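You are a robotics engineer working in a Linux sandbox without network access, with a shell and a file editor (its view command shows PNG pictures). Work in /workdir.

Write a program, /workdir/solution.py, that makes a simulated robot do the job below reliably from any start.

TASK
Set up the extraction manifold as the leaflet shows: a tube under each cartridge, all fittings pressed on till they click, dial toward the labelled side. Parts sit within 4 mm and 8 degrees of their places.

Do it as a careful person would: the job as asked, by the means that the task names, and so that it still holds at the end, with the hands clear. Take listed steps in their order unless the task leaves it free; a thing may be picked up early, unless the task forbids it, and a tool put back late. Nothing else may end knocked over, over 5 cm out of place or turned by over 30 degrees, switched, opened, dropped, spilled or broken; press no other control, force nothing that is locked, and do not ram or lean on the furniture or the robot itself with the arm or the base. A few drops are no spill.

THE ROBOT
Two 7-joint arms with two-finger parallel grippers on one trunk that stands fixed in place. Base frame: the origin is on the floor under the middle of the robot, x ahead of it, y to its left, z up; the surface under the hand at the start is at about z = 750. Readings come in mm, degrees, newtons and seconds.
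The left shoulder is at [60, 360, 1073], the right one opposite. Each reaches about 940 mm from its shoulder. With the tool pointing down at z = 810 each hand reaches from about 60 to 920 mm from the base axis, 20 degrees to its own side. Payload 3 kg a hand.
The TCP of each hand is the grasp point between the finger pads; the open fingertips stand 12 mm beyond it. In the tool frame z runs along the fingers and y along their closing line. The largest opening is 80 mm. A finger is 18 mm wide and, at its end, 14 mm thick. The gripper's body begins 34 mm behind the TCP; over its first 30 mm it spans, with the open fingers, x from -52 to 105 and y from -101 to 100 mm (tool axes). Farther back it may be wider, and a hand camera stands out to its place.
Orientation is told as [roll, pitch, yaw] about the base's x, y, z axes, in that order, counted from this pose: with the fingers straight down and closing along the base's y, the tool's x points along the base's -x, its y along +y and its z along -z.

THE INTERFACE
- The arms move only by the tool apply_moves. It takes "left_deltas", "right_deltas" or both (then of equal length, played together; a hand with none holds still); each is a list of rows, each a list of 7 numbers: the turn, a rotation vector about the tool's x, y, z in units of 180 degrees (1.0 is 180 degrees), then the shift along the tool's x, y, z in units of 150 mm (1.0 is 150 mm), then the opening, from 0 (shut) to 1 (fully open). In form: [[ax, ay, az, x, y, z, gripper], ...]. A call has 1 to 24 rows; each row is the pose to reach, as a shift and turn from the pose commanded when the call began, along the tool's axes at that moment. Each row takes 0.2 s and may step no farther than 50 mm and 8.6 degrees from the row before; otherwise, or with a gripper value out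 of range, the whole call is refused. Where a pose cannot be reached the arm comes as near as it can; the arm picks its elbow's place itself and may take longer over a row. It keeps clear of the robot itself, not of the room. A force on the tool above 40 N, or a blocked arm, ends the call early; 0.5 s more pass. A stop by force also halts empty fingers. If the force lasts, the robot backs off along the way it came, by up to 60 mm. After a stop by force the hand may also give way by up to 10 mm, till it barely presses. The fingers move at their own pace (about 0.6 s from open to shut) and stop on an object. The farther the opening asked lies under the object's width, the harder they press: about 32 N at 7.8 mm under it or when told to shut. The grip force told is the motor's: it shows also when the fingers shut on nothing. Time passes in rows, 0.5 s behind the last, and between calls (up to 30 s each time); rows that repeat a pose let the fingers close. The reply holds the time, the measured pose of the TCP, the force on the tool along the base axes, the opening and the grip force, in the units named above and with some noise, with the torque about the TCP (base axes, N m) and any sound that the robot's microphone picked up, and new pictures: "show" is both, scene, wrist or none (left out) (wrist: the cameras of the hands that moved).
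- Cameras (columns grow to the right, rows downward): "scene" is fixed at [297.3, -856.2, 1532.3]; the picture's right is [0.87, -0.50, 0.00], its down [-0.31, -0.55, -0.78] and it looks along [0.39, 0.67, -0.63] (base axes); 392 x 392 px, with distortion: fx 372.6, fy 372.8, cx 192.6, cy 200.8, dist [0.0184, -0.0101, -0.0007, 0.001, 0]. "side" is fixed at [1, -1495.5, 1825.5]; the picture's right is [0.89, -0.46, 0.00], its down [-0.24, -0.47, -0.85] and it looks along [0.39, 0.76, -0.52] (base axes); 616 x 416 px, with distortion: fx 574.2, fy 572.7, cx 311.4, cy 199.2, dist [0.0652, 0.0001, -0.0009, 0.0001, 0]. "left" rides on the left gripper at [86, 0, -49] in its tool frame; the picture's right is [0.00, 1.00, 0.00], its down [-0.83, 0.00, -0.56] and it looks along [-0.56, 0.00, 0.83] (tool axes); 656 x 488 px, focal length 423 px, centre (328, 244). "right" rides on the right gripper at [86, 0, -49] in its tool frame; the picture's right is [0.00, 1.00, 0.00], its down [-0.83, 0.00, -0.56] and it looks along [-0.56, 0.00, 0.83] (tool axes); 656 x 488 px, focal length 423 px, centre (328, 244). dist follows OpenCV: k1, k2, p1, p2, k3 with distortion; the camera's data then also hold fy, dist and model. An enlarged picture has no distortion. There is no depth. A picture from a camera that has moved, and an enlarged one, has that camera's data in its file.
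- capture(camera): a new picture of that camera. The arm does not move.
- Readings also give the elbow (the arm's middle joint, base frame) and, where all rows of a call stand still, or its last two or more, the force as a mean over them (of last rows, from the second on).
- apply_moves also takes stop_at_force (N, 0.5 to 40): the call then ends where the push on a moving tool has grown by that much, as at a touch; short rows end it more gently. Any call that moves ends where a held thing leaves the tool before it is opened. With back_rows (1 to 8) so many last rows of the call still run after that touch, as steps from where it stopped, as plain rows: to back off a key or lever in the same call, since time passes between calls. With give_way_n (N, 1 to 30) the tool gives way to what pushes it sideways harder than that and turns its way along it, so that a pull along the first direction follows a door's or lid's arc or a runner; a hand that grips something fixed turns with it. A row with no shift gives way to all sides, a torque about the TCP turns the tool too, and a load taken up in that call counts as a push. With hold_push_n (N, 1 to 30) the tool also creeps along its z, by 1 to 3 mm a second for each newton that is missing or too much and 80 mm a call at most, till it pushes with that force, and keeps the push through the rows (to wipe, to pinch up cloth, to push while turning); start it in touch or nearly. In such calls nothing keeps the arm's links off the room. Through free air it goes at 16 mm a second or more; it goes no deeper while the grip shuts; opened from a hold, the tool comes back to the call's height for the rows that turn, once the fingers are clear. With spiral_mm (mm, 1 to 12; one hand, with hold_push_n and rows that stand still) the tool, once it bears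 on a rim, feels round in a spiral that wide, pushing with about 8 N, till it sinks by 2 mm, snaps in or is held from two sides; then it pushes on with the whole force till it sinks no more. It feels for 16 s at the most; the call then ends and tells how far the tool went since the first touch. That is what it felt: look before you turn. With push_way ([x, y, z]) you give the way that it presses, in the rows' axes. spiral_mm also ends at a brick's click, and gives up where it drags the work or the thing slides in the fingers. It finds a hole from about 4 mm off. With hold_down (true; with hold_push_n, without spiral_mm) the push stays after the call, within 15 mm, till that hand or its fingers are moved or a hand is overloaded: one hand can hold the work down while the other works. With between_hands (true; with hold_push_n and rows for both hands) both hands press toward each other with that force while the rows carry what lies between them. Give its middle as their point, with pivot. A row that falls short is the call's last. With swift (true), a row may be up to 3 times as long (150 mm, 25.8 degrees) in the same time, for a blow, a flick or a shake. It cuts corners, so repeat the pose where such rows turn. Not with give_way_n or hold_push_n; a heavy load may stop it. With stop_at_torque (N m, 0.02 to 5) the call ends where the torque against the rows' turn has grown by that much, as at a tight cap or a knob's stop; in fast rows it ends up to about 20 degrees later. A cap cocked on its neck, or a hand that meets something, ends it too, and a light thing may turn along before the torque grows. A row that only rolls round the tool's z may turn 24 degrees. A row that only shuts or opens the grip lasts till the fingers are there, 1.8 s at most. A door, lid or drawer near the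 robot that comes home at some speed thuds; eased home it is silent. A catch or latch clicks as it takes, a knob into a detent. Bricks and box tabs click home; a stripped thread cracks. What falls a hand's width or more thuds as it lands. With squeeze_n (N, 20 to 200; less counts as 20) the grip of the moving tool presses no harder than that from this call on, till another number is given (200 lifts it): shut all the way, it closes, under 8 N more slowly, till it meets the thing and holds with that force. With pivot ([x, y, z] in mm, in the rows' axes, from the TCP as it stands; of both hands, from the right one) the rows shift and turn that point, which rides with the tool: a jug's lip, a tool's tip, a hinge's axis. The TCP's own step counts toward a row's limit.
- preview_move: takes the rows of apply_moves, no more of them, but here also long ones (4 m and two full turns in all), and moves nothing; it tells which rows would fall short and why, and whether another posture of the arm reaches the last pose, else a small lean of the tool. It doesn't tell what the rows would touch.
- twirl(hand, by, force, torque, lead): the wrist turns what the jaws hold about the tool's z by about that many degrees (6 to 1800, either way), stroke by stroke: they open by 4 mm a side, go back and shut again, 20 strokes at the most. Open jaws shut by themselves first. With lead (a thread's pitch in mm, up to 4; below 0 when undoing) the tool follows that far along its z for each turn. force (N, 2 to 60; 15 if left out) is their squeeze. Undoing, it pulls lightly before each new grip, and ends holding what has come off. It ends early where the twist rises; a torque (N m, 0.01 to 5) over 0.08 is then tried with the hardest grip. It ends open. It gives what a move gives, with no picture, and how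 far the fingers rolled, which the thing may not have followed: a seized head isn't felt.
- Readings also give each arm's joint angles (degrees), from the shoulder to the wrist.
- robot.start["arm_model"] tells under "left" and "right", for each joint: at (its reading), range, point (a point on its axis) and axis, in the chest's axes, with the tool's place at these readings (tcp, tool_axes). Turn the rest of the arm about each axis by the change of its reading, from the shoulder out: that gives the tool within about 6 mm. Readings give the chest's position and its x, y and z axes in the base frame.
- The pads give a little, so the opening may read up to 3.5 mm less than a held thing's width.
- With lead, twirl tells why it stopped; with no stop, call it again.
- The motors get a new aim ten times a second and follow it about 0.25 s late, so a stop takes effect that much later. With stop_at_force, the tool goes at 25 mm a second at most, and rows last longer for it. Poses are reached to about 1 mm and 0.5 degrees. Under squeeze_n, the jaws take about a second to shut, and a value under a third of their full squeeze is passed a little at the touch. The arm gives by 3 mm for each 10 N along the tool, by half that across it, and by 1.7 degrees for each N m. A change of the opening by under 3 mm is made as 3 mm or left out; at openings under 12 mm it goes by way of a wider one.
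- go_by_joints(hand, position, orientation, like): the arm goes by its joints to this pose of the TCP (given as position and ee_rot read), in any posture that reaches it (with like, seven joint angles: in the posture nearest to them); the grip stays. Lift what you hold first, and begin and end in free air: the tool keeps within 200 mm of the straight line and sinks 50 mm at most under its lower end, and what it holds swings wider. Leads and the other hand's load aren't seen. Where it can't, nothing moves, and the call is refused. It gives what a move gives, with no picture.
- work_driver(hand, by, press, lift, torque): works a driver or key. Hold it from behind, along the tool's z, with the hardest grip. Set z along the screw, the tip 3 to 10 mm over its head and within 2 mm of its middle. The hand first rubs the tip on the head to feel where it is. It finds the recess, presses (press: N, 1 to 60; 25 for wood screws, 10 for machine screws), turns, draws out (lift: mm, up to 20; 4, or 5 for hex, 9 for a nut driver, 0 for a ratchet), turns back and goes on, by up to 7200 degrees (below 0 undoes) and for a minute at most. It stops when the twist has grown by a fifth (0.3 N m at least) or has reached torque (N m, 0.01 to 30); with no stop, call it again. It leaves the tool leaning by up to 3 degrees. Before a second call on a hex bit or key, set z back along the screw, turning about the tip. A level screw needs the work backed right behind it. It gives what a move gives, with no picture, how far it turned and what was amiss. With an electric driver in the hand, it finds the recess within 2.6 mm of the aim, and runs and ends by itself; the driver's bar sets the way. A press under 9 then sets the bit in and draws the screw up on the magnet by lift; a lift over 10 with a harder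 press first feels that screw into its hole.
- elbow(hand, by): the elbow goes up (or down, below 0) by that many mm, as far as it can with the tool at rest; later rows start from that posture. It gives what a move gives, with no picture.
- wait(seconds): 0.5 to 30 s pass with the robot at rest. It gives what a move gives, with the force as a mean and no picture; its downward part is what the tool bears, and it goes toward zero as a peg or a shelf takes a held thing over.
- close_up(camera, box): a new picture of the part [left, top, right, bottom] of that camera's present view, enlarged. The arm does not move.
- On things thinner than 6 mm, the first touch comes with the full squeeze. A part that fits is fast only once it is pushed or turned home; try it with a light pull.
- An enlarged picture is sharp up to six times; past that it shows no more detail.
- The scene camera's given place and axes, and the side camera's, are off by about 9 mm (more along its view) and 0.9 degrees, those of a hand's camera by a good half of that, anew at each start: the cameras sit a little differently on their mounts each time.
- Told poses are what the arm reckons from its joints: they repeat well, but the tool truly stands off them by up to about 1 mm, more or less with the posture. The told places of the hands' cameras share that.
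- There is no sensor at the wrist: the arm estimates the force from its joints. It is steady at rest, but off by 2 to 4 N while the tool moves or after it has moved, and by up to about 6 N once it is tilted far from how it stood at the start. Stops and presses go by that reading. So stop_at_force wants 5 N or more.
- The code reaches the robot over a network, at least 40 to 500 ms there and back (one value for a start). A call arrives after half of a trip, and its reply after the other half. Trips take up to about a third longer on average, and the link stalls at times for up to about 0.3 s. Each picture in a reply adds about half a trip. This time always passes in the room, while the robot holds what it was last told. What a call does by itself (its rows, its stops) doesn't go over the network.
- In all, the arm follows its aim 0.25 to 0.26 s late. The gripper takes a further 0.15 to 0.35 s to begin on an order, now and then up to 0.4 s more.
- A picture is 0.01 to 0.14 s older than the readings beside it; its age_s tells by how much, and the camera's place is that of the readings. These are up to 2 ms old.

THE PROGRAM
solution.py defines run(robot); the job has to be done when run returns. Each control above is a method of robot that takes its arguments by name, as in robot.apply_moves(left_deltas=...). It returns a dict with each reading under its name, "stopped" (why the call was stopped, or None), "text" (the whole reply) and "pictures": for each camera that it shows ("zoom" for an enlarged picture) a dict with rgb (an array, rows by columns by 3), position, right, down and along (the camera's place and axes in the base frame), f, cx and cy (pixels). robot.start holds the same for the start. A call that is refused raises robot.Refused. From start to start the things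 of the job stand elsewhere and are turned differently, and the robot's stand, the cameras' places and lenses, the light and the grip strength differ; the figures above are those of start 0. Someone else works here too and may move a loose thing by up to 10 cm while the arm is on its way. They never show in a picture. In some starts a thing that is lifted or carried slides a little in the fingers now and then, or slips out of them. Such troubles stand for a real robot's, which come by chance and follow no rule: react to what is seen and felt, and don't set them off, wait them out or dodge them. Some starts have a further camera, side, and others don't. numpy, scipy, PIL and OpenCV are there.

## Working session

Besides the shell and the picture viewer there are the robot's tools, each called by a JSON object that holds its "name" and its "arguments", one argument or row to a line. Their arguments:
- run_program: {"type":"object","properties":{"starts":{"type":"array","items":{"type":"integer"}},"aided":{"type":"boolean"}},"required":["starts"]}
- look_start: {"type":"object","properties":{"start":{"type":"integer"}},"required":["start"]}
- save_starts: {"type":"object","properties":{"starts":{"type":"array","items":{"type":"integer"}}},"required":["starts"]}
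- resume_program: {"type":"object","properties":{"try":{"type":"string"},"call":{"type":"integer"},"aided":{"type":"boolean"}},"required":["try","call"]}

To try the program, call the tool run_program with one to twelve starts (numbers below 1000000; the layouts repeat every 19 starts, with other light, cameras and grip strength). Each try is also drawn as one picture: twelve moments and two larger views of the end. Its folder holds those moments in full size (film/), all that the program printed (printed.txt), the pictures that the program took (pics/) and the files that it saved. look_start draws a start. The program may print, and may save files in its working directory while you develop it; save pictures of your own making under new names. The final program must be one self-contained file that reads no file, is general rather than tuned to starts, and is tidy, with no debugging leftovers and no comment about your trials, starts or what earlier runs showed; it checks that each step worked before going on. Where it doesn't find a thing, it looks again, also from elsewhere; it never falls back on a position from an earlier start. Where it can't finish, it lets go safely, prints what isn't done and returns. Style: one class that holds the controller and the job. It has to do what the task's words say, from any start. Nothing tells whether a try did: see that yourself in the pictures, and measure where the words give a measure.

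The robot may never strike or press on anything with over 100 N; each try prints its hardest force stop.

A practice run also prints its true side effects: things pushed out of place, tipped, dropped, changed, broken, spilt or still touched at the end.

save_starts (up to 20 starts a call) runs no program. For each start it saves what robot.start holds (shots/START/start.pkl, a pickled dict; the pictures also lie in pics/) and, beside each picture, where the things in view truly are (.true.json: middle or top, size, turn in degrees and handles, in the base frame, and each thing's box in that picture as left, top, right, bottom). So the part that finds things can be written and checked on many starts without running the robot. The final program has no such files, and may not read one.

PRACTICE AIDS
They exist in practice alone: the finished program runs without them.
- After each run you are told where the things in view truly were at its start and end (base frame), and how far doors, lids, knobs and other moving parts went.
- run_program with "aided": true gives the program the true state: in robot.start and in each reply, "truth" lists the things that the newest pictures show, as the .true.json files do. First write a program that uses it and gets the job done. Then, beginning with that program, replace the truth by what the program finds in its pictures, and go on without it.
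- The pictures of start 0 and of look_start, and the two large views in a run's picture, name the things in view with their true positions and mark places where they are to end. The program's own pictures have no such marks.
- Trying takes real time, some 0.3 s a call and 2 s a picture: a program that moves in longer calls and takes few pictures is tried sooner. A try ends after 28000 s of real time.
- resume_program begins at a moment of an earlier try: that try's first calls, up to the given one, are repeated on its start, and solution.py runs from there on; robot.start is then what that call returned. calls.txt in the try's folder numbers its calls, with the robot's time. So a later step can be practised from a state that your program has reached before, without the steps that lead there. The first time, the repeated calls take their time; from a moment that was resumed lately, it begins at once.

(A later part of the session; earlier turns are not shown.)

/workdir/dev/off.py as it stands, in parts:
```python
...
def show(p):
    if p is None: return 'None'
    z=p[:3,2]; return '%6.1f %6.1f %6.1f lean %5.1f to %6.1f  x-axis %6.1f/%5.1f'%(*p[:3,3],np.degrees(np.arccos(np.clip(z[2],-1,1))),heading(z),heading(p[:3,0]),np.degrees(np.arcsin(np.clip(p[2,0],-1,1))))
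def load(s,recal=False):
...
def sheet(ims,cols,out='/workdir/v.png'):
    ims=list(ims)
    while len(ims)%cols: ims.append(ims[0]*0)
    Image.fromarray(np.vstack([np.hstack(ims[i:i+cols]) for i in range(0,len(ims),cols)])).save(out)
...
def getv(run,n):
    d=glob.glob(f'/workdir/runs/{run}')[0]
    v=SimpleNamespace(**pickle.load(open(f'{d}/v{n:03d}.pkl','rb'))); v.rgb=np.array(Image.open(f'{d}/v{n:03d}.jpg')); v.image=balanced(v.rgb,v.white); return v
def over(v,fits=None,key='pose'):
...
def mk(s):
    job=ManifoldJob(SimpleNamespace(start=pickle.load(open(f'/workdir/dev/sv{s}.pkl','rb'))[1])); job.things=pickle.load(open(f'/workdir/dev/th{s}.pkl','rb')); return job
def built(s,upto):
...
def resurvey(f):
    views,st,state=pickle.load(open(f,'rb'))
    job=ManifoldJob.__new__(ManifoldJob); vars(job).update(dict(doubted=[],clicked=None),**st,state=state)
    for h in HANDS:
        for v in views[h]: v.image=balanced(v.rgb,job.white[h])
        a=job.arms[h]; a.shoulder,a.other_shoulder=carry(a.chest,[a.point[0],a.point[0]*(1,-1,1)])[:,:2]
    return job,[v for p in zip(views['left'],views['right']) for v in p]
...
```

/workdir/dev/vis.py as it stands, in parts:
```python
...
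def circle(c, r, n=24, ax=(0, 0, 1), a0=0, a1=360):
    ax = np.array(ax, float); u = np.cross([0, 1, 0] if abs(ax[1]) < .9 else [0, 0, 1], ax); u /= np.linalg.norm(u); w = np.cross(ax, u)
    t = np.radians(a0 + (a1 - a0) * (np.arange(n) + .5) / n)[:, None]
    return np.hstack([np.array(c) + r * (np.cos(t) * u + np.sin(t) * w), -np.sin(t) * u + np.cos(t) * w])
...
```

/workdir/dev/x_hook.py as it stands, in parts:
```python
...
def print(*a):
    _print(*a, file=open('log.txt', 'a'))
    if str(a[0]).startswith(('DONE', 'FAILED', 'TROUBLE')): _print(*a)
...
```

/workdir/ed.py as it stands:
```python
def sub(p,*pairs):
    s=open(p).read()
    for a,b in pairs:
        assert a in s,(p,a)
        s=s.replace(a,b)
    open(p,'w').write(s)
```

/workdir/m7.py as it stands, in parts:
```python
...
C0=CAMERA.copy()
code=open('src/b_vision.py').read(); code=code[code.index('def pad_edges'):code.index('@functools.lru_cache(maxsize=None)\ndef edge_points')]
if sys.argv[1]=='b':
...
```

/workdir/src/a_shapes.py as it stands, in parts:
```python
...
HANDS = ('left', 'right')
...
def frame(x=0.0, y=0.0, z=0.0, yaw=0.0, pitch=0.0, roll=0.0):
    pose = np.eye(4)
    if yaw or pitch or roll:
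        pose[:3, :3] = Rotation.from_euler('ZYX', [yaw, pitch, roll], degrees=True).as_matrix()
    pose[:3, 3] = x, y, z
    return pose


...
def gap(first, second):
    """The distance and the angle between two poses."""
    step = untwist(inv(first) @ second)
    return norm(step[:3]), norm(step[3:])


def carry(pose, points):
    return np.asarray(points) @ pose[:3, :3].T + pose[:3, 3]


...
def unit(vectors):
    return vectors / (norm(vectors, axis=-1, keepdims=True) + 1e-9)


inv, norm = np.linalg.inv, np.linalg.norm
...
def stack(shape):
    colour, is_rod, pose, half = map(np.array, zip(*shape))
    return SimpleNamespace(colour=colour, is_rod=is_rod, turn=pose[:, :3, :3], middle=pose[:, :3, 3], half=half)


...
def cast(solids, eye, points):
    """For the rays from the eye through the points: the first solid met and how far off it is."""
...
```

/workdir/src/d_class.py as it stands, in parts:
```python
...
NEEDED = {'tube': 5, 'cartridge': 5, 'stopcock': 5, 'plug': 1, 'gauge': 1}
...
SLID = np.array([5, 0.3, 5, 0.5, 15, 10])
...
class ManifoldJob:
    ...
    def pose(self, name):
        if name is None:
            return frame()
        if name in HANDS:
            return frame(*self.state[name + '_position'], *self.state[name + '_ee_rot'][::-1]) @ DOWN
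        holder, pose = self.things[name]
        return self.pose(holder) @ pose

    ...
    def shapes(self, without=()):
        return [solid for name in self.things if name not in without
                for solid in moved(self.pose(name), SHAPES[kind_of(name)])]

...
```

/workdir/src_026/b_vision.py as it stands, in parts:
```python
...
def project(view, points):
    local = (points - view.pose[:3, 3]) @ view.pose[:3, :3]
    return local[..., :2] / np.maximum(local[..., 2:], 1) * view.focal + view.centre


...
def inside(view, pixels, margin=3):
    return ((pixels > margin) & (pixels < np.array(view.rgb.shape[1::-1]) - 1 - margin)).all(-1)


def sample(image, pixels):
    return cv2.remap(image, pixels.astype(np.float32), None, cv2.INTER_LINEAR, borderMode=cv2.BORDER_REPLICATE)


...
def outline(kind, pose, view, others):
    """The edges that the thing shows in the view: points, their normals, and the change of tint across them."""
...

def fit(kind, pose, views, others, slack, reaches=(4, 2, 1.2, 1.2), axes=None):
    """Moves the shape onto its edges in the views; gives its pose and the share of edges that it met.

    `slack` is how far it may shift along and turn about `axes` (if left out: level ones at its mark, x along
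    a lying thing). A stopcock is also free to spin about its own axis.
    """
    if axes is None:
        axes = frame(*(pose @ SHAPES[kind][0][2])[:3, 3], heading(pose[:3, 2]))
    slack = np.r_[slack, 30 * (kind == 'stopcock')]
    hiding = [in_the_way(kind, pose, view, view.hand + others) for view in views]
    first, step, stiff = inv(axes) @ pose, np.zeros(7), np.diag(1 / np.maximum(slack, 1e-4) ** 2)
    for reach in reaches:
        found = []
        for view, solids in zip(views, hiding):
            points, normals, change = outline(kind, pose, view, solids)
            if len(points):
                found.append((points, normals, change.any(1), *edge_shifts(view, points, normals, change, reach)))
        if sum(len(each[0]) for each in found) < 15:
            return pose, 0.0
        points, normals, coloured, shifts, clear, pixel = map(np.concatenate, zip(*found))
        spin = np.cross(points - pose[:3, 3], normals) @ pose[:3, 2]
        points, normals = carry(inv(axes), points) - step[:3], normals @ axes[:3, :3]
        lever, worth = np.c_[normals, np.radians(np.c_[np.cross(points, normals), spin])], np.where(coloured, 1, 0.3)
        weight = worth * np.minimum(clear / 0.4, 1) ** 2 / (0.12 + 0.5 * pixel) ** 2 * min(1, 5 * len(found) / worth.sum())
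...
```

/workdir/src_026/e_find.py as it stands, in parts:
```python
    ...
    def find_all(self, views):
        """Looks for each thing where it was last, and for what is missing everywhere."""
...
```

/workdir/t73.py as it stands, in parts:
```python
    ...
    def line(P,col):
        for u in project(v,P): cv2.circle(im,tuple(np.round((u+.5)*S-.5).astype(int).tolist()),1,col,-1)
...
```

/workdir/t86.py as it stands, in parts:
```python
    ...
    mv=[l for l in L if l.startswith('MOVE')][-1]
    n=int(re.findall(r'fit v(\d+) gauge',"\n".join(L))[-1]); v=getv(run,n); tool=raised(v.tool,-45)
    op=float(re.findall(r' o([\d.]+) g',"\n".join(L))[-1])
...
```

```bash
cd /workdir && for s in 167 173; do echo == $s; grep -A200 "MOVE.*step 18" runs/028_start$s/log.txt | grep "MOVE\|TROUBLE\|fit\|heard\|left the" | cut -c1-190 | head -40; done
```

```text
== 167
MOVE call 586 t1168 step 18: gauge 1 left -2/8r-15>-8/8r-15 to lid [37.  0. 21.] cost 1.8 
  fit v588 gauge 0.76 d[ 0.3 -0.  -0.1] r[-0.1  0.2  0.1]
   #592 t1182 l apply n24 {'swift': True} p[653.6  85.2 964.3] F[ 0.2 -0.4 -1.4] o0.0 g26 stopped in row 7 (left hand): the held thing left the tool 
TROUBLE step 18 call 592 a thing has slipped out of the jaws
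MOVE call 607 t1211 step 18: gauge 1 left -71/-0>-100/0 to rack [-72.1  -9.7   9. ] cost 1.5 
  fit v609 gauge 0.62 d[-0.4  0.8  0.1] r[-0.  -0.6 -0.1]
  fit v620 gauge 0.61 d[-0.9 -0.1  0. ] r[-0.1 -0.1 -0.4]
MOVE call 620 t1236 step 18: gauge 1 right 130/51>-44/-39 to rack [134.3   2.   34. ] cost 1.1 
  fit v625 gauge 0.74 d[1.3 0.4 0.2] r[-0.7 -0.5  0.2]
  fit v636 gauge 0.52 d[-0.6 -1.3  0.7] r[-2.2  0.8  2.3]
  fit v636 gauge 0.75 d[-0.4 -2.2  3.6] r[-6.2 -1.1  3.8]
  fit v636 gauge 0.54 d[-0.1  0.1 -0.2] r[ 0.3  0.2 -0.2]
  fit v636 rack 0.56 d[1.1 0.4 0. ] r[-0.  0. -0.]
  fit v638 gauge 0.64 d[ 1.  -0.8  0.1] r[-1. -1.  0.]
  fit v638 rack 0.64 d[1.5 0.3 0.1] r[ 0.  0. -0.]
  fit v646 gauge 0.79 d[ 2.7 -0.9  1. ] r[ 0.1  0.7 -1.2]
MOVE call 646 t1291 step 18: gauge 1 right 135/15>-6/16 to lid [37.  0. 21.] cost 1.1 
  fit v650 gauge 0.75 d[-0.7  0.   0.5] r[-0.5 -0.5 -1.1]
  fit v656 gauge 0.84 d[ 0.3 -0.2  0.5] r[-0.2 -0.1  0.1]
  fit v656 lid 0.63 d[ 0.4 -0.4  0.1] r[0. 0. 0.]
  fit v658 gauge 0.85 d[ 0.1 -0.4  0.2] r[-0.1 -0.   0.4]
  fit v658 lid 0.65 d[ 0.3 -0.5  0.1] r[0. 0. 0.]
   #659 t1327 r apply n24 {'stop_at_force': 24} p[ 670.1 -118.2  929.8] F[-1.  -0.5  2.8] o40.8 g38 stopped in row 20 (right hand): FORCE; the commanded pose now lies on the row's line, as f
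  fit v662 gauge 0.79 d[-0.6  0.3  1.2] r[-0.   0.2 -0.1]
  fit v664 cartridge 0.86 d[0.  0.1 0.5] r[ 0. -0. -0.]
  fit v664 cartridge 0.84 d[0.  0.1 0.4] r[ 0. -0. -0.]
  fit v664 cartridge 0.84 d[0.  0.2 0.1] r[ 0. -0. -0.]
  fit v664 cartridge 0.85 d[0.  0.2 0. ] r[-0.  0.  0.]
  fit v664 cartridge 0.85 d[-0.  -0.3 -0.4] r[ 0.1 -0.  -0. ]
== 173
MOVE call 550 t1018 step 18: gauge 1 right -0/8>-2/8 to lid [37.  0. 21.] cost 0.8 
  fit v552 gauge 0.79 d[ 0.5 -0.6  0. ] r[0.1 0.3 0.1]
   #556 t1031 r apply n24 {'swift': True} p[702.3 -14.4 937.6] F[-0.4  0.9 -1.8] o0.0 g25 stopped in row 6 (right hand): the held thing left the tool 
TROUBLE step 18 call 556 a thing has slipped out of the jaws
MOVE call 574 t1061 step 18: gauge 1 right -0/0>-30/13r3 to rack [-75.8 -11.8   9. ] cost 1.2 
  fit v576 gauge 0.66 d[ 0.6 -0.4  0.1] r[-0.4 -0.6  0.4]
  fit v584 gauge 0.57 d[-2.4 -0.7  0. ] r[-0.2 -0.  -0.3]
MOVE call 584 t1082 step 18: gauge 1 right 110/51>0/-39 to rack [134.3   2.   34. ] cost 0.8 
  fit v588 gauge 0.61 d[-0.3 -0.1  0.1] r[-0.7 -0.2 -0.4]
  fit v598 gauge 0.67 d[ 1.   0.1 -0.4] r[ 0.  -0.7  0. ]
  fit v598 rack 0.51 d[ 0.4 -0.4 -0. ] r[-0.  0. -0.]
  fit v600 gauge 0.70 d[0.2 0.  0.5] r[-0.  -0.5  0. ]
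  fit v600 rack 0.55 d[ 0.5 -0.2 -0. ] r[ 0.  0. -0.]
  fit v605 gauge 0.76 d[ 2.2 -0.9  0. ] r[-0.1  0.5 -0.6]
MOVE call 605 t1114 step 18: gauge 1 right -176/15r16>3/15r16 to lid [37.  0. 21.] cost 1.5 
  fit v609 gauge 0.75 d[-1.7  0.1 -0.1] r[-0.1 -0.4 -0.1]
  fit v621 gauge 0.71 d[0.3 0.3 0.3] r[ 0.2 -0.3  0.1]
  fit v621 lid 0.70 d[0.2 0.4 0. ] r[-0.  0. -0.]
  fit v623 gauge 0.75 d[-0.1  0.1 -0.2] r[0.2 0.1 0.1]
  fit v623 lid 0.78 d[0.2 0.4 0.1] r[-0.   0.  -0.1]
   #624 t1151 r apply n24 {'stop_at_force': 24} p[ 710.7 -236.7  930.4] F[-1.3 -0.4 -1.3] o40.8 g33 stopped in row 19 (right hand): FORCE; the commanded pose now lies on the row's line, as f
  fit v627 gauge 0.70 d[-0.  -0.2 -0.7] r[ 0.   0.3 -0.5]
  fit v629 cartridge 0.86 d[-0.  -0.7 -0.7] r[ 0. -0. -0.]
  fit v629 cartridge 0.86 d[-0.  -0.7 -0.7] r[ 0. -0. -0.]
  fit v629 cartridge 0.84 d[-0.  -0.7 -0.7] r[ 0. -0. -0.]
  fit v629 cartridge 0.84 d[-0.  -0.5 -0.5] r[-0.  0.  0.]
  fit v629 cartridge 0.85 d[-0.  -1.  -1.2] r[ 0.1 -0.  -0. ]
```

```bash
cd /workdir && export OMP_NUM_THREADS=1 && python - <<'E'
exec(open('/workdir/dev/off.py').read())
a=getv('028_start176',614); b=getv('028_start176',625)
print([(f['kind'],round(f['score'],2)) for f in b.fits])
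sheet([over(a,a.fits[:1]),b.rgb[::-1,::-1],over(b,b.fits[:1]),over(b,b.fits[2:3])],2)
E
```

```text
[('gauge', 0.22), ('gauge', 0.37), ('gauge', 0.33)]
```

View /workdir/v.png

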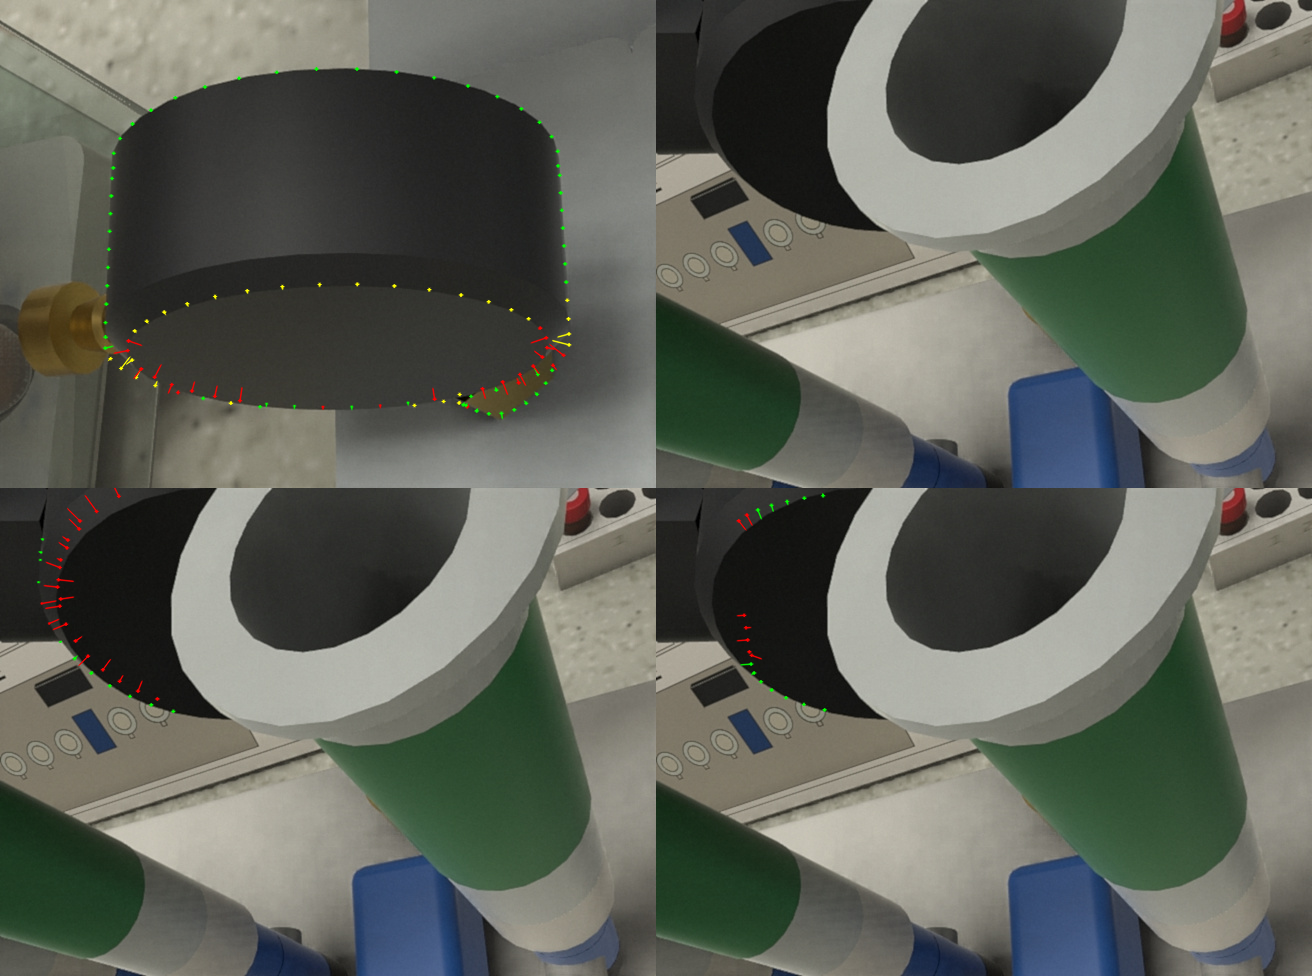

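```bash
cd /workdir && export OMP_NUM_THREADS=1 && grep -n "gauge" runs/028_start176/log.txt | cut -c1-150; ls runs/028_start176/film runs/028_start176/pics | head -40; python - <<'E'
exec(open('/workdir/dev/off.py').read())
for f in sorted(glob.glob('runs/028_start176/state*.pkl')):
    st=pickle.load(open(f,'rb'))[1]
    h,p=st['things'].get('gauge 1',(None,None))
    s=show(p)
    if s!=globals().get('last'): print(f[-8:-4],h,s); last=s
E
```

```text
7:  found {'tube': 5, 'cartridge': 5, 'stopcock': 5, 'plug': 1, 'gauge': 1, 'rack': 1, 'tank': 1, 'lid': 1, 'carrier': 1}
226:  found {'tube': 5, 'cartridge': 5, 'stopcock': 5, 'plug': 1, 'gauge': 1, 'rack': 1, 'tank': 1, 'lid': 1, 'carrier': 1}
327:  found {'tube': 5, 'cartridge': 5, 'stopcock': 5, 'plug': 1, 'gauge': 1, 'rack': 1, 'tank': 1, 'lid': 1, 'carrier': 1}
739:MOVE call 608 t1016 step 18: gauge 1 right -172/14r31>4/14r31 to lid [37.  0. 21.] cost 5.0 
746:  fit v614 gauge 0.58 d[-0.9  0.1 -0.4] r[0.2 0.6 0.4]
762:  fit v625 gauge 0.22 d[-0.4 -0.3  0.4] r[-0.1  0.7 -0.3]
763:  fit v625 gauge 0.37 d[40.2 -7.   3.5] r[ -5.4 -47.6 -29.9]
764:  fit v625 gauge 0.33 d[ 1.4 -0.8  1. ] r[-0.2 -2.1 -1.3]
765:MOVE call 625 t1046 step 18: gauge 1 right 4/14r31>104/-15 to rack [-75.9  11.8   9. ] cost 1.2 
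771:  fit v631 gauge 0.05 d[ 1.   2.1 -0. ] r[-0.  -0.   7.2]
772:  fit v631 gauge 0.07 d[-0.3  1.1  0. ] r[ 0.1 -0.  -1.5]
773:TROUBLE step 18 call 631 the gauge is not where it should be
783:  found {'tube': 5, 'cartridge': 5, 'stopcock': 5, 'plug': 1, 'gauge': 1, 'rack': 1, 'tank': 1, 'lid': 1, 'carrier': 1}
784:MOVE call 647 t1082 step 18: gauge 1 left -123/51>-90/-38 to rack [134.3   2.   34. ] cost 0.7 
793:  fit v654 gauge 0.63 d[-0.3 -0.3  0.1] r[ 0.3 -0.1  0.2]
807:  fit v664 gauge 0.49 d[-0.2 -0.2  0.2] r[-0.3  0.3  0.4]
808:  fit v664 gauge 0.78 d[ 0.  -1.2  2.8] r[-2.9  0.   0.1]
809:  fit v664 gauge 0.66 d[ 0.  -1.4 -0.1] r[-0.2  0.   0.1]
812:  fit v666 gauge 0.57 d[-0.4 -0.1 -0.3] r[0.1 0.4 0.4]
813:  fit v666 gauge 0.77 d[-0.8  7.2  2.8] r[1.5 0.9 1.2]
814:  fit v666 gauge 0.65 d[-0.  -0.2 -0.4] r[ 1.8 -0.1 -0.2]
824:  fit v674 gauge 0.82 d[-1.5 -1.1 -0.1] r[ 0.  -0.1  0. ]
825:MOVE call 674 t1125 step 18: gauge 1 right 90/16>-4/16 to lid [37.  0. 21.] cost 1.0 
832:  fit v680 gauge 0.55 d[-0.5  0.9 -0.4] r[ 0.2  0.  -0.6]
844:  fit v689 gauge 0.41 d[-0.1  0.3  1. ] r[0.4 0.6 0.7]
845:  fit v689 gauge 0.55 d[48.4 -3.5 35.4] r[ -5.8 -76.3   0.4]
846:  fit v689 gauge 0.46 d[0.1 0.3 3. ] r[-0.  -2.6  0.4]
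849:  fit v691 gauge 0.41 d[-0.6 -0.1 -0.2] r[-0.1  0.7 -0.5]
850:  fit v691 gauge 0.55 d[47.7 -3.  36.1] r[ -5.8 -77.9   1.8]
851:  fit v691 gauge 0.50 d[-0.4 -1.5  3.5] r[-0.6 -2.5 -1.7]
856:  fit v695 gauge 0.48 d[ 1. -0.  0.] r[-0.  -0.3  0.3]
857:  fit v695 gauge 0.49 d[-1.8 -0.  -0.2] r[-0.  -0.4  0. ]
runs/028_start176/film:
00_0s.png
01_55s.png
02_103s.png
03_132s.png
04_190s.png
05_271s.png
06_382s.png
07_535s.png
08_731s.png
09_870s.png
10_1022s.png
11_1168s.png

runs/028_start176/pics:
000_left.json
000_left.png
000_right.json
000_right.png
000_scene.json
000_scene.png
000_side.json
000_side.png
002_left.json
002_left.png
003_right.json
003_right.png
005_left.json
005_left.png
006_right.json
006_right.png
009_left.json
009_left.png
010_right.json
010_right.png
012_left.json
012_left.png
013_right.json
013_right.png
015_left.json
0016 rack  134.1    2.1   33.8 lean   0.1 to  170.5  x-axis    0.4/  0.1
0210 rack  134.3    1.4   33.8 lean   0.4 to   98.9  x-axis   -0.1/  0.1
0298 rack  133.5    1.9   33.9 lean   0.5 to  173.5  x-axis  179.4/ -0.5
0625 right  -44.2  -24.1   23.7 lean 102.8 to   33.4  x-axis -176.0/-75.4
0647 None  457.9   59.7  759.0 lean  88.9 to -122.9  x-axis   58.6/ 88.8
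0674 rack  132.8    0.9   34.0 lean   0.1 to -172.3  x-axis   90.0/  0.0
```

```bash
cd /workdir && export OMP_NUM_THREADS=1 && python - <<'E'
exec(open('/workdir/dev/off.py').read())
V=[getv('028_start176',n) for n in (654,674,680,689,695,697)]
sheet([cv2.resize(over(v,v.fits[:1]),(492,366)) for v in V],3)
E
```

```text
(no output)
```

View /workdir/v.png

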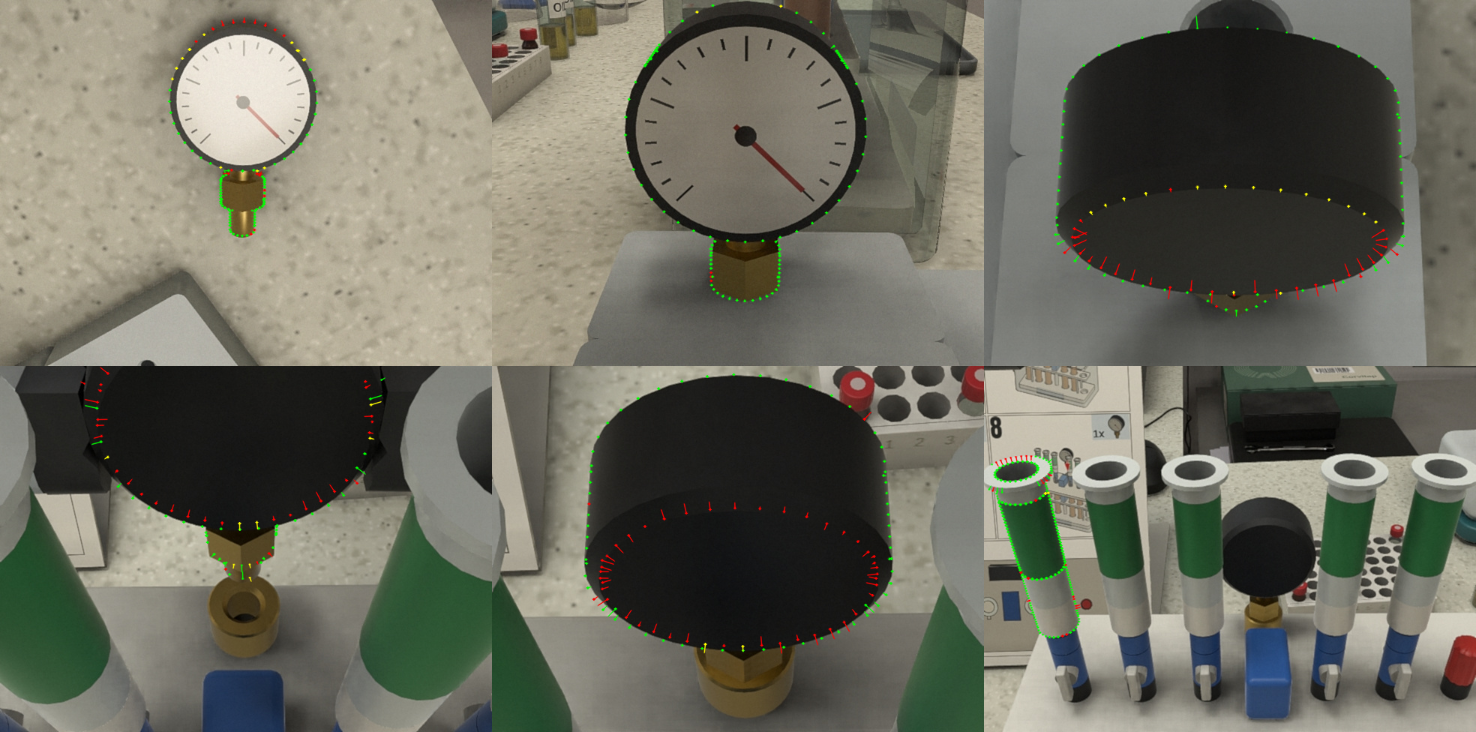

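```bash
cd /workdir && export OMP_NUM_THREADS=1 && cat > audit.py <<'E'
# audit.py GLOB... : the gauge and plug in the last look of each run
exec(open('/workdir/dev/off.py').read())
ims=[]
for d in sorted(sum((glob.glob('runs/'+g) for g in sys.argv[1:]),[])):
    if not os.path.exists(d+'/log.txt') or 'DONE' not in open(d+'/log.txt').read(): continue
    n=int(sorted(glob.glob(d+'/v*.jpg'),key=lambda f:int(f.split('/v')[-1][:-4]))[-1].split('/v')[-1][:-4])
    im=np.array(Image.open(d+'/v%03d.jpg'%n))[::-1,::-1]
    im=cv2.resize(im[120:400,240:656],(156,105)); cv2.putText(im,d[5:].replace('_start',' '),(2,12),0,0.42,(255,255,0),1); ims.append(im)
print(len(ims)); sheet(ims,min(9,len(ims)))
E
python audit.py '01[5-9]_*' '02[0-9]_*'
```

```text
60
```

View /workdir/v.png

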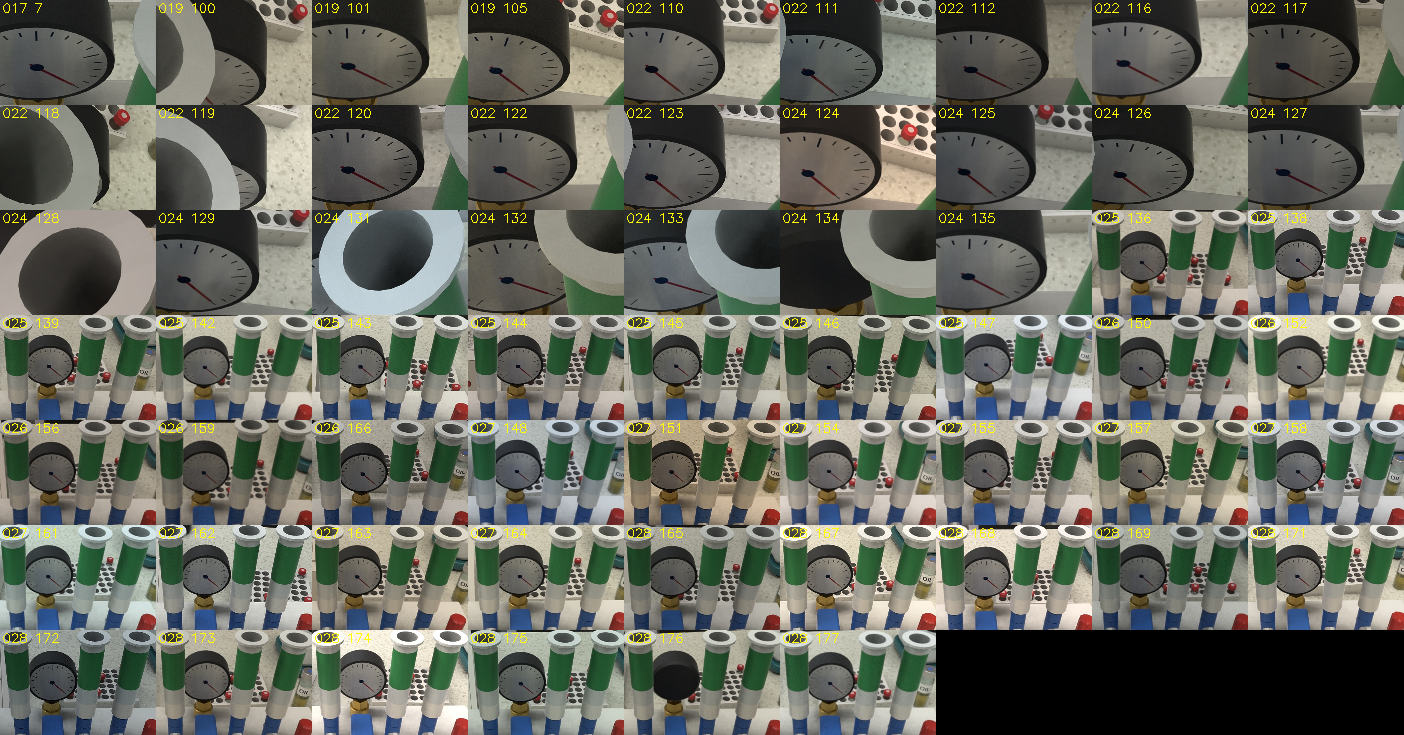

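```bash
cd /workdir && export OMP_NUM_THREADS=1 && cat > p5.py <<'E'
exec(open('/workdir/dev/off.py').read())
def face(pose,view,others,white):
    eye=view.pose[:3,3]; sight=unit(eye-carry(pose,(0,0,45)))@pose[:3,0]; side=np.sign(sight)
    points=carry(pose,[(9*side,y,45+z) for y,z in itertools.product((-10,-5,5,10),repeat=2)])
    shown=inside(view,project(view,points))&(cast(stack(view.hand+others),eye,points)[1]>norm(points-eye,axis=1))
    if shown.sum()<4: return None
    px=project(view,points[shown])[None]
    return sight,shown.mean(),np.median(sample(view.image,px)[0].mean(1)),np.median((sample(view.rgb,px)[0]/white).mean(1)),pose[2,2]>0.8,norm(eye-points[0])
rows=[]
for d in sorted(glob.glob('runs/02[2-9]_*')):
    if not os.path.exists(d+'/log.txt'): continue
    for n in sorted({int(m) for m in re.findall(r'fit v(\d+) gauge',open(d+'/log.txt').read())}):
        v=getv(d[5:],n); f=[f for f in v.fits if f['kind']=='gauge'][0]
        r=face(f['pose'],v,f['others'],v.white)
        if r: rows.append((d[5:],n,f['score'],*r))
for s in range(19):
    job,V=load(s); job.things=pickle.load(open(f'dev/th{s}.pkl','rb'))
    print(s,show(job.things['gauge 1'][1]))
    for k,v in enumerate(V):
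        r=face(job.pose('gauge 1'),v,job.shapes(['gauge 1']),job.white[HANDS[k%2]])
        if r: rows.append(('sv%d'%s,k,0,*r))
pickle.dump(rows,open('p5.pkl','wb'))
import matplotlib; matplotlib.use('Agg'); import matplotlib.pyplot as P
A=np.array([r[2:] for r in rows],float); f,ax=P.subplots(1,2,figsize=(13,5))
for a,c in zip(ax,(3,4)):
    far=A[:,6]>200
    a.scatter(A[~far,1],A[~far,c],s=9); a.scatter(A[far,1],A[far,c],s=9,c='r'); a.grid(); a.set_ylim(0,1.4)
P.savefig('v.png')
for r in rows:
    if (r[3]<0 and r[5]<0.33) or (r[3]>0 and r[5]>0.3): print(r[0],r[1],np.round(np.array(r[2:],float),2))
E
python p5.py
```

```text
0  134.0    2.1   34.0 lean   0.1 to  133.6  x-axis   -0.6/  0.1
1  134.3    1.3   33.2 lean   0.0 to  178.6  x-axis    0.3/  0.0
2  134.2    2.2   33.4 lean   0.0 to  105.9  x-axis   -0.4/  0.0
3  134.0    1.9   34.0 lean   0.2 to   66.7  x-axis   -0.0/ -0.1
4  134.3    2.2   33.6 lean   0.2 to  166.5  x-axis   -0.2/  0.2
5  133.9    2.3   33.9 lean   0.1 to  -82.2  x-axis   -0.2/ -0.0
6  134.3    2.0   33.6 lean   0.2 to -178.3  x-axis   -0.4/  0.2
7  134.7    2.1   32.8 lean   0.1 to   40.8  x-axis    0.8/ -0.1
8  134.1    1.6   33.9 lean   0.0 to  -62.4  x-axis    0.1/ -0.0
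9  134.1    2.0   33.4 lean   0.2 to -139.0  x-axis   -0.6/  0.1
10  133.6    2.0   33.7 lean   0.2 to  -18.4  x-axis   -0.7/ -0.1
11  134.1    1.9   33.9 lean   0.2 to  129.1  x-axis   -0.1/  0.1
12  134.2    2.9   33.2 lean   0.1 to -140.3  x-axis    0.1/  0.1
13  133.9    1.9   34.1 lean   0.1 to   92.0  x-axis   -0.3/  0.0
14  134.2    2.0   33.9 lean   0.2 to -150.8  x-axis    0.0/  0.1
15  134.2    2.5   33.6 lean   0.1 to  -80.4  x-axis    0.2/ -0.0
16  134.2    2.2   33.3 lean   0.0 to  178.7  x-axis    0.1/  0.0
17  133.6    2.2   33.9 lean   0.1 to -162.5  x-axis   -0.7/  0.1
18  134.6    2.1   33.4 lean   0.1 to   73.6  x-axis   -0.4/ -0.0Traceback (most recent call last):
  File "/workdir/p5.py", line 23, in <module>
    import matplotlib; matplotlib.use('Agg'); import matplotlib.pyplot as P
    ^^^^^^^^^^^^^^^^^
ModuleNotFoundError: No module named 'matplotlib'
```

```bash
cd /workdir && export OMP_NUM_THREADS=1 && python - <<'E'
import pickle,numpy as np,cv2
np.set_printoptions(suppress=True,precision=2,linewidth=200)
rows=pickle.load(open('p5.pkl','rb'))
im=np.full((520,1300,3),255,np.uint8)
for j,c in enumerate((5,6)):
    X=lambda s:int(20+650*j+(s+1)*300); Y=lambda b:int(500-b*400)
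    for b in np.arange(0,1.3,0.1): cv2.line(im,(X(-1),Y(b)),(X(1),Y(b)),(220,220,220)); cv2.putText(im,'%.1f'%b,(X(1),Y(b)),0,0.35,(0,0,0))
    cv2.line(im,(X(0),0),(X(0),520),(200,200,200))
    for r in rows:
        bad=r[0][-3:] in('134','176')
        cv2.circle(im,(X(r[3]),Y(min(r[c],1.22))),3,(0,160,0) if bad else (0,0,255) if r[8]>200 else (255,0,0),-1)
cv2.imwrite('v.png',im)
for r in rows:
    if (r[3]<0 and r[5]<0.25 and r[0][-3:] not in ('134','176')) or (r[3]>0 and r[5]>0.25): print(r[0],r[1],np.array(r[2:],float))
E
```

```text
022_start121 176 [ 0.69  0.91  0.62  0.25  0.24  1.   93.27]
022_start121 181 [  0.73   0.71   1.     0.28   0.26   1.   125.38]
024_start128 308 [  0.76  -0.     1.     0.21   0.23   1.   144.34]
024_start132 218 [  0.78   0.     1.     0.26   0.31   1.   155.92]
024_start133 208 [  0.72   0.35   1.     0.48   0.46   1.   154.89]
024_start133 218 [  0.61   0.67   1.     0.27   0.32   1.   108.36]
024_start133 220 [  0.61   0.68   1.     0.27   0.3    1.   107.94]
024_start133 225 [  0.71   0.5    1.     0.34   0.35   1.   147.22]
025_start136 646 [ 0.23 -0.67  0.44  0.15  0.13  1.   99.97]
025_start136 651 [ 0.3  -0.73  1.    0.23  0.17  1.   96.97]
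025_start136 657 [  0.07   0.77   1.     0.85   0.79   0.   144.27]
025_start141 192 [  0.77   0.01   1.     0.3    0.29   1.   128.37]
025_start142 618 [  0.75   0.01   1.     0.31   0.28   1.   138.9 ]
026_start152 209 [  0.73   0.37   1.     0.46   0.41   1.   155.86]
026_start152 224 [  0.55   0.7    1.     0.26   0.27   1.   109.93]
026_start152 226 [  0.45   0.7    1.     0.26   0.3    1.   109.6 ]
026_start152 231 [  0.72   0.53   1.     0.29   0.31   1.   148.14]
027_start151 235 [  0.72  -0.03   1.     0.14   0.18   1.   141.34]
027_start151 247 [  0.78  -0.02   1.     0.2    0.25   1.   121.83]
027_start155 211 [  0.74   0.04   1.     0.29   0.23   1.   144.07]
028_start167 620 [  0.61   0.76   1.     0.3    0.26   0.   137.57]
028_start167 625 [  0.74   0.98   1.     0.41   0.5    0.   139.9 ]
028_start171 213 [  0.75   0.38   1.     0.43   0.41   1.   145.75]
028_start171 228 [ 0.64  0.72  1.    0.25  0.29  1.   98.65]
028_start171 235 [  0.72   0.53   1.     0.29   0.28   1.   137.91]
028_start172 251 [  0.82  -0.05   1.     0.21   0.25   1.   146.26]
028_start173 588 [  0.61   0.98   1.     0.35   0.45   0.   144.48]
028_start176 631 [  0.05   0.67   1.     0.93   1.12   0.   142.33]
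028_start176 654 [  0.63   0.97   1.     1.33   1.43   0.   145.29]
028_start176 664 [  0.49   0.99   0.75   0.56   0.53   1.   101.48]
028_start176 666 [  0.57   1.     0.75   0.7    0.52   1.   104.51]
028_start176 674 [  0.82   0.95   1.     0.87   0.73   1.   112.36]
```

View /workdir/v.png

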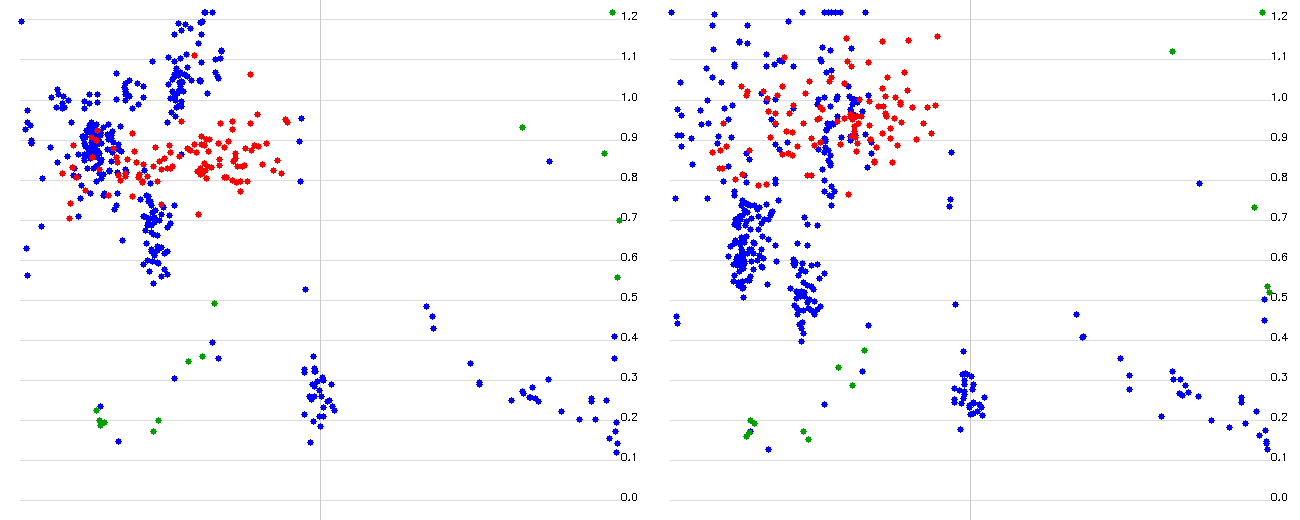

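```bash
cd /workdir && export OMP_NUM_THREADS=1 && python - <<'E'
from ed import sub
sub('src/b_vision.py',('''def fit(kind, pose, views, others, slack, reaches=(4, 2, 1.2, 1.2), axes=None):''','''def dial_proof(pose, view, others):
    """Up to 1 where that face of the gauge which is in sight is as light or as dark as it should be; down to -1 where not."""
    eye = view.pose[:3, 3]
    facing = unit(carry(pose, (0, 0, 45)) - eye) @ pose[:3, 0]
    points = carry(pose, [(-9 * np.sign(facing), y, 45 + z) for y, z in itertools.product((-10, -5, 5, 10), repeat=2)])
    shown = inside(view, project(view, points)) & (cast(stack(view.hand + others), eye, points)[1] > norm(points - eye, axis=1))
    light = sample(view.image, project(view, points)[None])[0].mean(1)
    return facing * np.mean(np.clip((light - 0.52) / 0.2, -1, 1) * shown)


def fit(kind, pose, views, others, slack, reaches=(4, 2, 1.2, 1.2), axes=None):'''),
('''    a lying thing). A stopcock is also free to spin about its own axis.
''','''    a lying thing). A stopcock is also free to spin about its own axis, and the gauge to face about.
'''),
('''    for reach in reaches:
        found = []
''','''    for reach in reaches:
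        if kind == 'gauge' and sum(dial_proof(pose, view, solids) for view, solids in zip(views, hiding)) < -0.15:
            first, pose = first @ frame(yaw=180), pose @ frame(yaw=180)
        found = []
'''))
E
cat > p6.py <<'E'
exec(open('/workdir/dev/off.py').read())
for d in sorted(glob.glob('runs/02[2-9]_*')):
    if not os.path.exists(d+'/log.txt'): continue
    for n in sorted({int(m) for m in re.findall(r'fit v(\d+) gauge',open(d+'/log.txt').read())}):
        v=getv(d[5:],n); f=[f for f in v.fits if f['kind']=='gauge'][0]
        p,sc=fit('gauge',f['before'],[v],f['others'],f['slack'],f['reaches'],f['axes'])
        if gap(p,f['pose'])[1]>90: print('flip',d[5:],n,'%.2f -> %.2f'%(f['score'],sc))
for f in sorted(glob.glob('runs/02[4-9]_*/survey*.pkl')):
    if f.split('/')[1][-3:] not in ('134','136','176'): continue
    job,V=resurvey(f)
    if 'gauge 1' not in job.things or job.things['gauge 1'][0]!='rack': continue
    a=show(job.things['gauge 1'][1]); job.find_all(V); print(f,a[-22:],'->',show(job.things['gauge 1'][1])[-22:])
E
cat > p7.py <<'E'
exec(open('/workdir/dev/off.py').read())
ims=[]
for d in sorted(glob.glob('runs/02[2-9]_*')):
    if not os.path.exists(d+'/log.txt'): continue
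    L=re.findall(r'fit v(\d+) (\w+)',open(d+'/log.txt').read())
    for (n,kind),c in collections.Counter(L).items():
        if c<3 or kind not in NEEDED: continue
        v=getv(d[5:],int(n)); F=[f for f in v.fits if f['kind']==kind]
        if len(F)!=3 or not np.array_equal(F[2]['slack'],SLID): continue
        a,b=F[0],F[2]
        N=[np.where(outline(kind,f['pose'],v,v.hand+f['others'])[2].any(1),1,0.3).sum() for f in (a,b)]
        g=gap(a['pose'],b['pose'])
        if b['score']>a['score']+0.1 or (g[1]>10 and b['score']>a['score']+0.05):
            print(d[5:],n,kind,'%.2f %.2f'%(a['score'],b['score']),'n %.0f %.0f'%tuple(N),'gap %.1f %.0f'%g,'WON' if b['score']>a['score']+0.1 else '')
E
(python p6.py > a.txt & python p7.py > b.txt; wait); cat a.txt b.txt
```

```text
flip 024_start134 577 0.53 -> 0.73
flip 024_start134 585 0.32 -> 0.00
flip 024_start134 587 0.36 -> 0.50
flip 024_start134 591 0.47 -> 0.78
flip 025_start136 636 0.50 -> 0.74
flip 025_start136 638 0.54 -> 0.69
flip 025_start136 646 0.23 -> 0.00
flip 025_start136 651 0.30 -> 0.51
flip 025_start136 657 0.07 -> 0.08
flip 028_start176 631 0.05 -> 0.07
flip 028_start176 654 0.63 -> 0.75
flip 028_start176 666 0.57 -> 0.66
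flip 028_start176 674 0.82 -> 0.85
flip 028_start176 680 0.55 -> 0.77
flip 028_start176 689 0.41 -> 0.69
flip 028_start176 691 0.41 -> 0.00
flip 028_start176 695 0.48 -> 0.80
runs/024_start134/survey0397.pkl 5  x-axis -179.2/ -0.0 -> 2  x-axis   -1.9/  0.1
runs/025_start136/survey0288.pkl 1  x-axis   29.9/ -0.3 -> 4  x-axis   37.8/  0.0
runs/025_start136/survey0326.pkl 4  x-axis   37.8/  0.0 -> 6  x-axis   40.1/  0.1
runs/028_start176/survey0209.pkl 5  x-axis    0.4/  0.1 -> 9  x-axis   -0.1/  0.1
runs/028_start176/survey0297.pkl 9  x-axis   -0.1/  0.1 -> 9  x-axis    0.1/  0.1
022_start113 117 tube 0.58 0.74 n 129 129 gap 1.9 1 WON
022_start116 504 cartridge 0.61 0.75 n 62 46 gap 4.0 2 WON
022_start119 84 tube 0.57 0.67 n 116 114 gap 2.8 3 WON
022_start119 256 stopcock 0.50 0.79 n 85 92 gap 0.8 9 WON
022_start123 316 stopcock 0.29 0.80 n 66 84 gap 6.0 3 WON
022_start123 495 cartridge 0.23 0.82 n 87 147 gap 12.0 2 WON
024_start125 309 stopcock 0.30 0.82 n 73 115 gap 7.0 138 WON
024_start125 325 stopcock 0.19 0.74 n 100 60 gap 17.8 32 WON
024_start129 377 plug 0.56 0.62 n 23 7 gap 4.0 15 
024_start130 280 stopcock 0.25 0.82 n 66 91 gap 6.6 37 WON
024_start131 418 stopcock 0.57 0.83 n 86 87 gap 4.5 4 WON
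024_start132 404 stopcock 0.38 0.83 n 71 97 gap 5.1 3 WON
024_start133 160 tube 0.59 0.72 n 128 123 gap 1.5 1 WON
024_start133 196 tube 0.59 0.74 n 126 124 gap 1.7 3 WON
024_start135 68 tube 0.59 0.69 n 114 111 gap 2.9 2 WON
024_start135 83 tube 0.57 0.69 n 113 109 gap 2.9 1 WON
025_start136 173 tube 0.60 0.71 n 116 113 gap 1.0 2 WON
025_start136 646 gauge 0.23 0.38 n 36 41 gap 6.4 8 WON
025_start136 651 gauge 0.30 0.52 n 107 17 gap 48.4 73 WON
025_start142 117 tube 0.57 0.71 n 108 108 gap 2.6 1 WON
025_start142 183 stopcock 0.36 0.83 n 66 97 gap 8.0 124 WON
025_start143 362 stopcock 0.25 0.85 n 67 90 gap 6.9 145 WON
025_start144 397 plug 0.27 0.83 n 47 62 gap 4.1 11 WON
026_start152 544 cartridge 0.40 0.64 n 109 121 gap 1.4 6 WON
026_start159 72 tube 0.58 0.69 n 109 111 gap 2.7 1 WON
026_start159 234 stopcock 0.57 0.83 n 68 77 gap 1.4 10 WON
026_start159 500 cartridge 0.61 0.76 n 58 24 gap 3.9 3 WON
026_start166 423 stopcock 0.27 0.82 n 72 83 gap 6.7 29 WON
027_start151 30 stopcock 0.47 0.79 n 89 98 gap 5.0 4 WON
027_start154 73 tube 0.57 0.67 n 119 123 gap 2.2 2 WON
027_start154 336 stopcock 0.30 0.85 n 73 97 gap 6.5 22 WON
027_start154 387 stopcock 0.59 0.82 n 85 98 gap 6.1 7 WON
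027_start158 58 tube 0.59 0.73 n 112 108 gap 3.7 2 WON
027_start158 75 tube 0.62 0.75 n 113 111 gap 2.9 1 WON
027_start158 93 tube 0.51 0.63 n 112 117 gap 1.1 3 WON
027_start162 643 gauge 0.53 0.78 n 32 78 gap 1.3 2 WON
027_start164 130 tube 0.51 0.64 n 126 125 gap 1.8 1 WON
027_start164 145 tube 0.52 0.63 n 128 124 gap 2.4 3 WON
028_start165 504 plug 0.28 0.72 n 34 50 gap 1.9 15 WON
028_start168 333 stopcock 0.52 0.83 n 81 89 gap 5.7 4 WON
028_start168 452 plug 0.56 0.69 n 19 25 gap 0.5 6 WON
028_start170 217 gauge 0.45 0.55 n 34 20 gap 25.5 33 WON
028_start175 387 stopcock 0.58 0.80 n 83 83 gap 3.8 3 WON
028_start176 462 plug 0.61 0.72 n 23 26 gap 2.0 6 WON
028_start176 625 gauge 0.22 0.33 n 27 19 gap 41.8 59 WON
028_start176 664 gauge 0.49 0.66 n 72 21 gap 4.3 3 WON
028_start176 691 gauge 0.41 0.50 n 1 12 gap 60.0 81 
028_start177 56 tube 0.58 0.70 n 109 111 gap 2.8 1 WON
```

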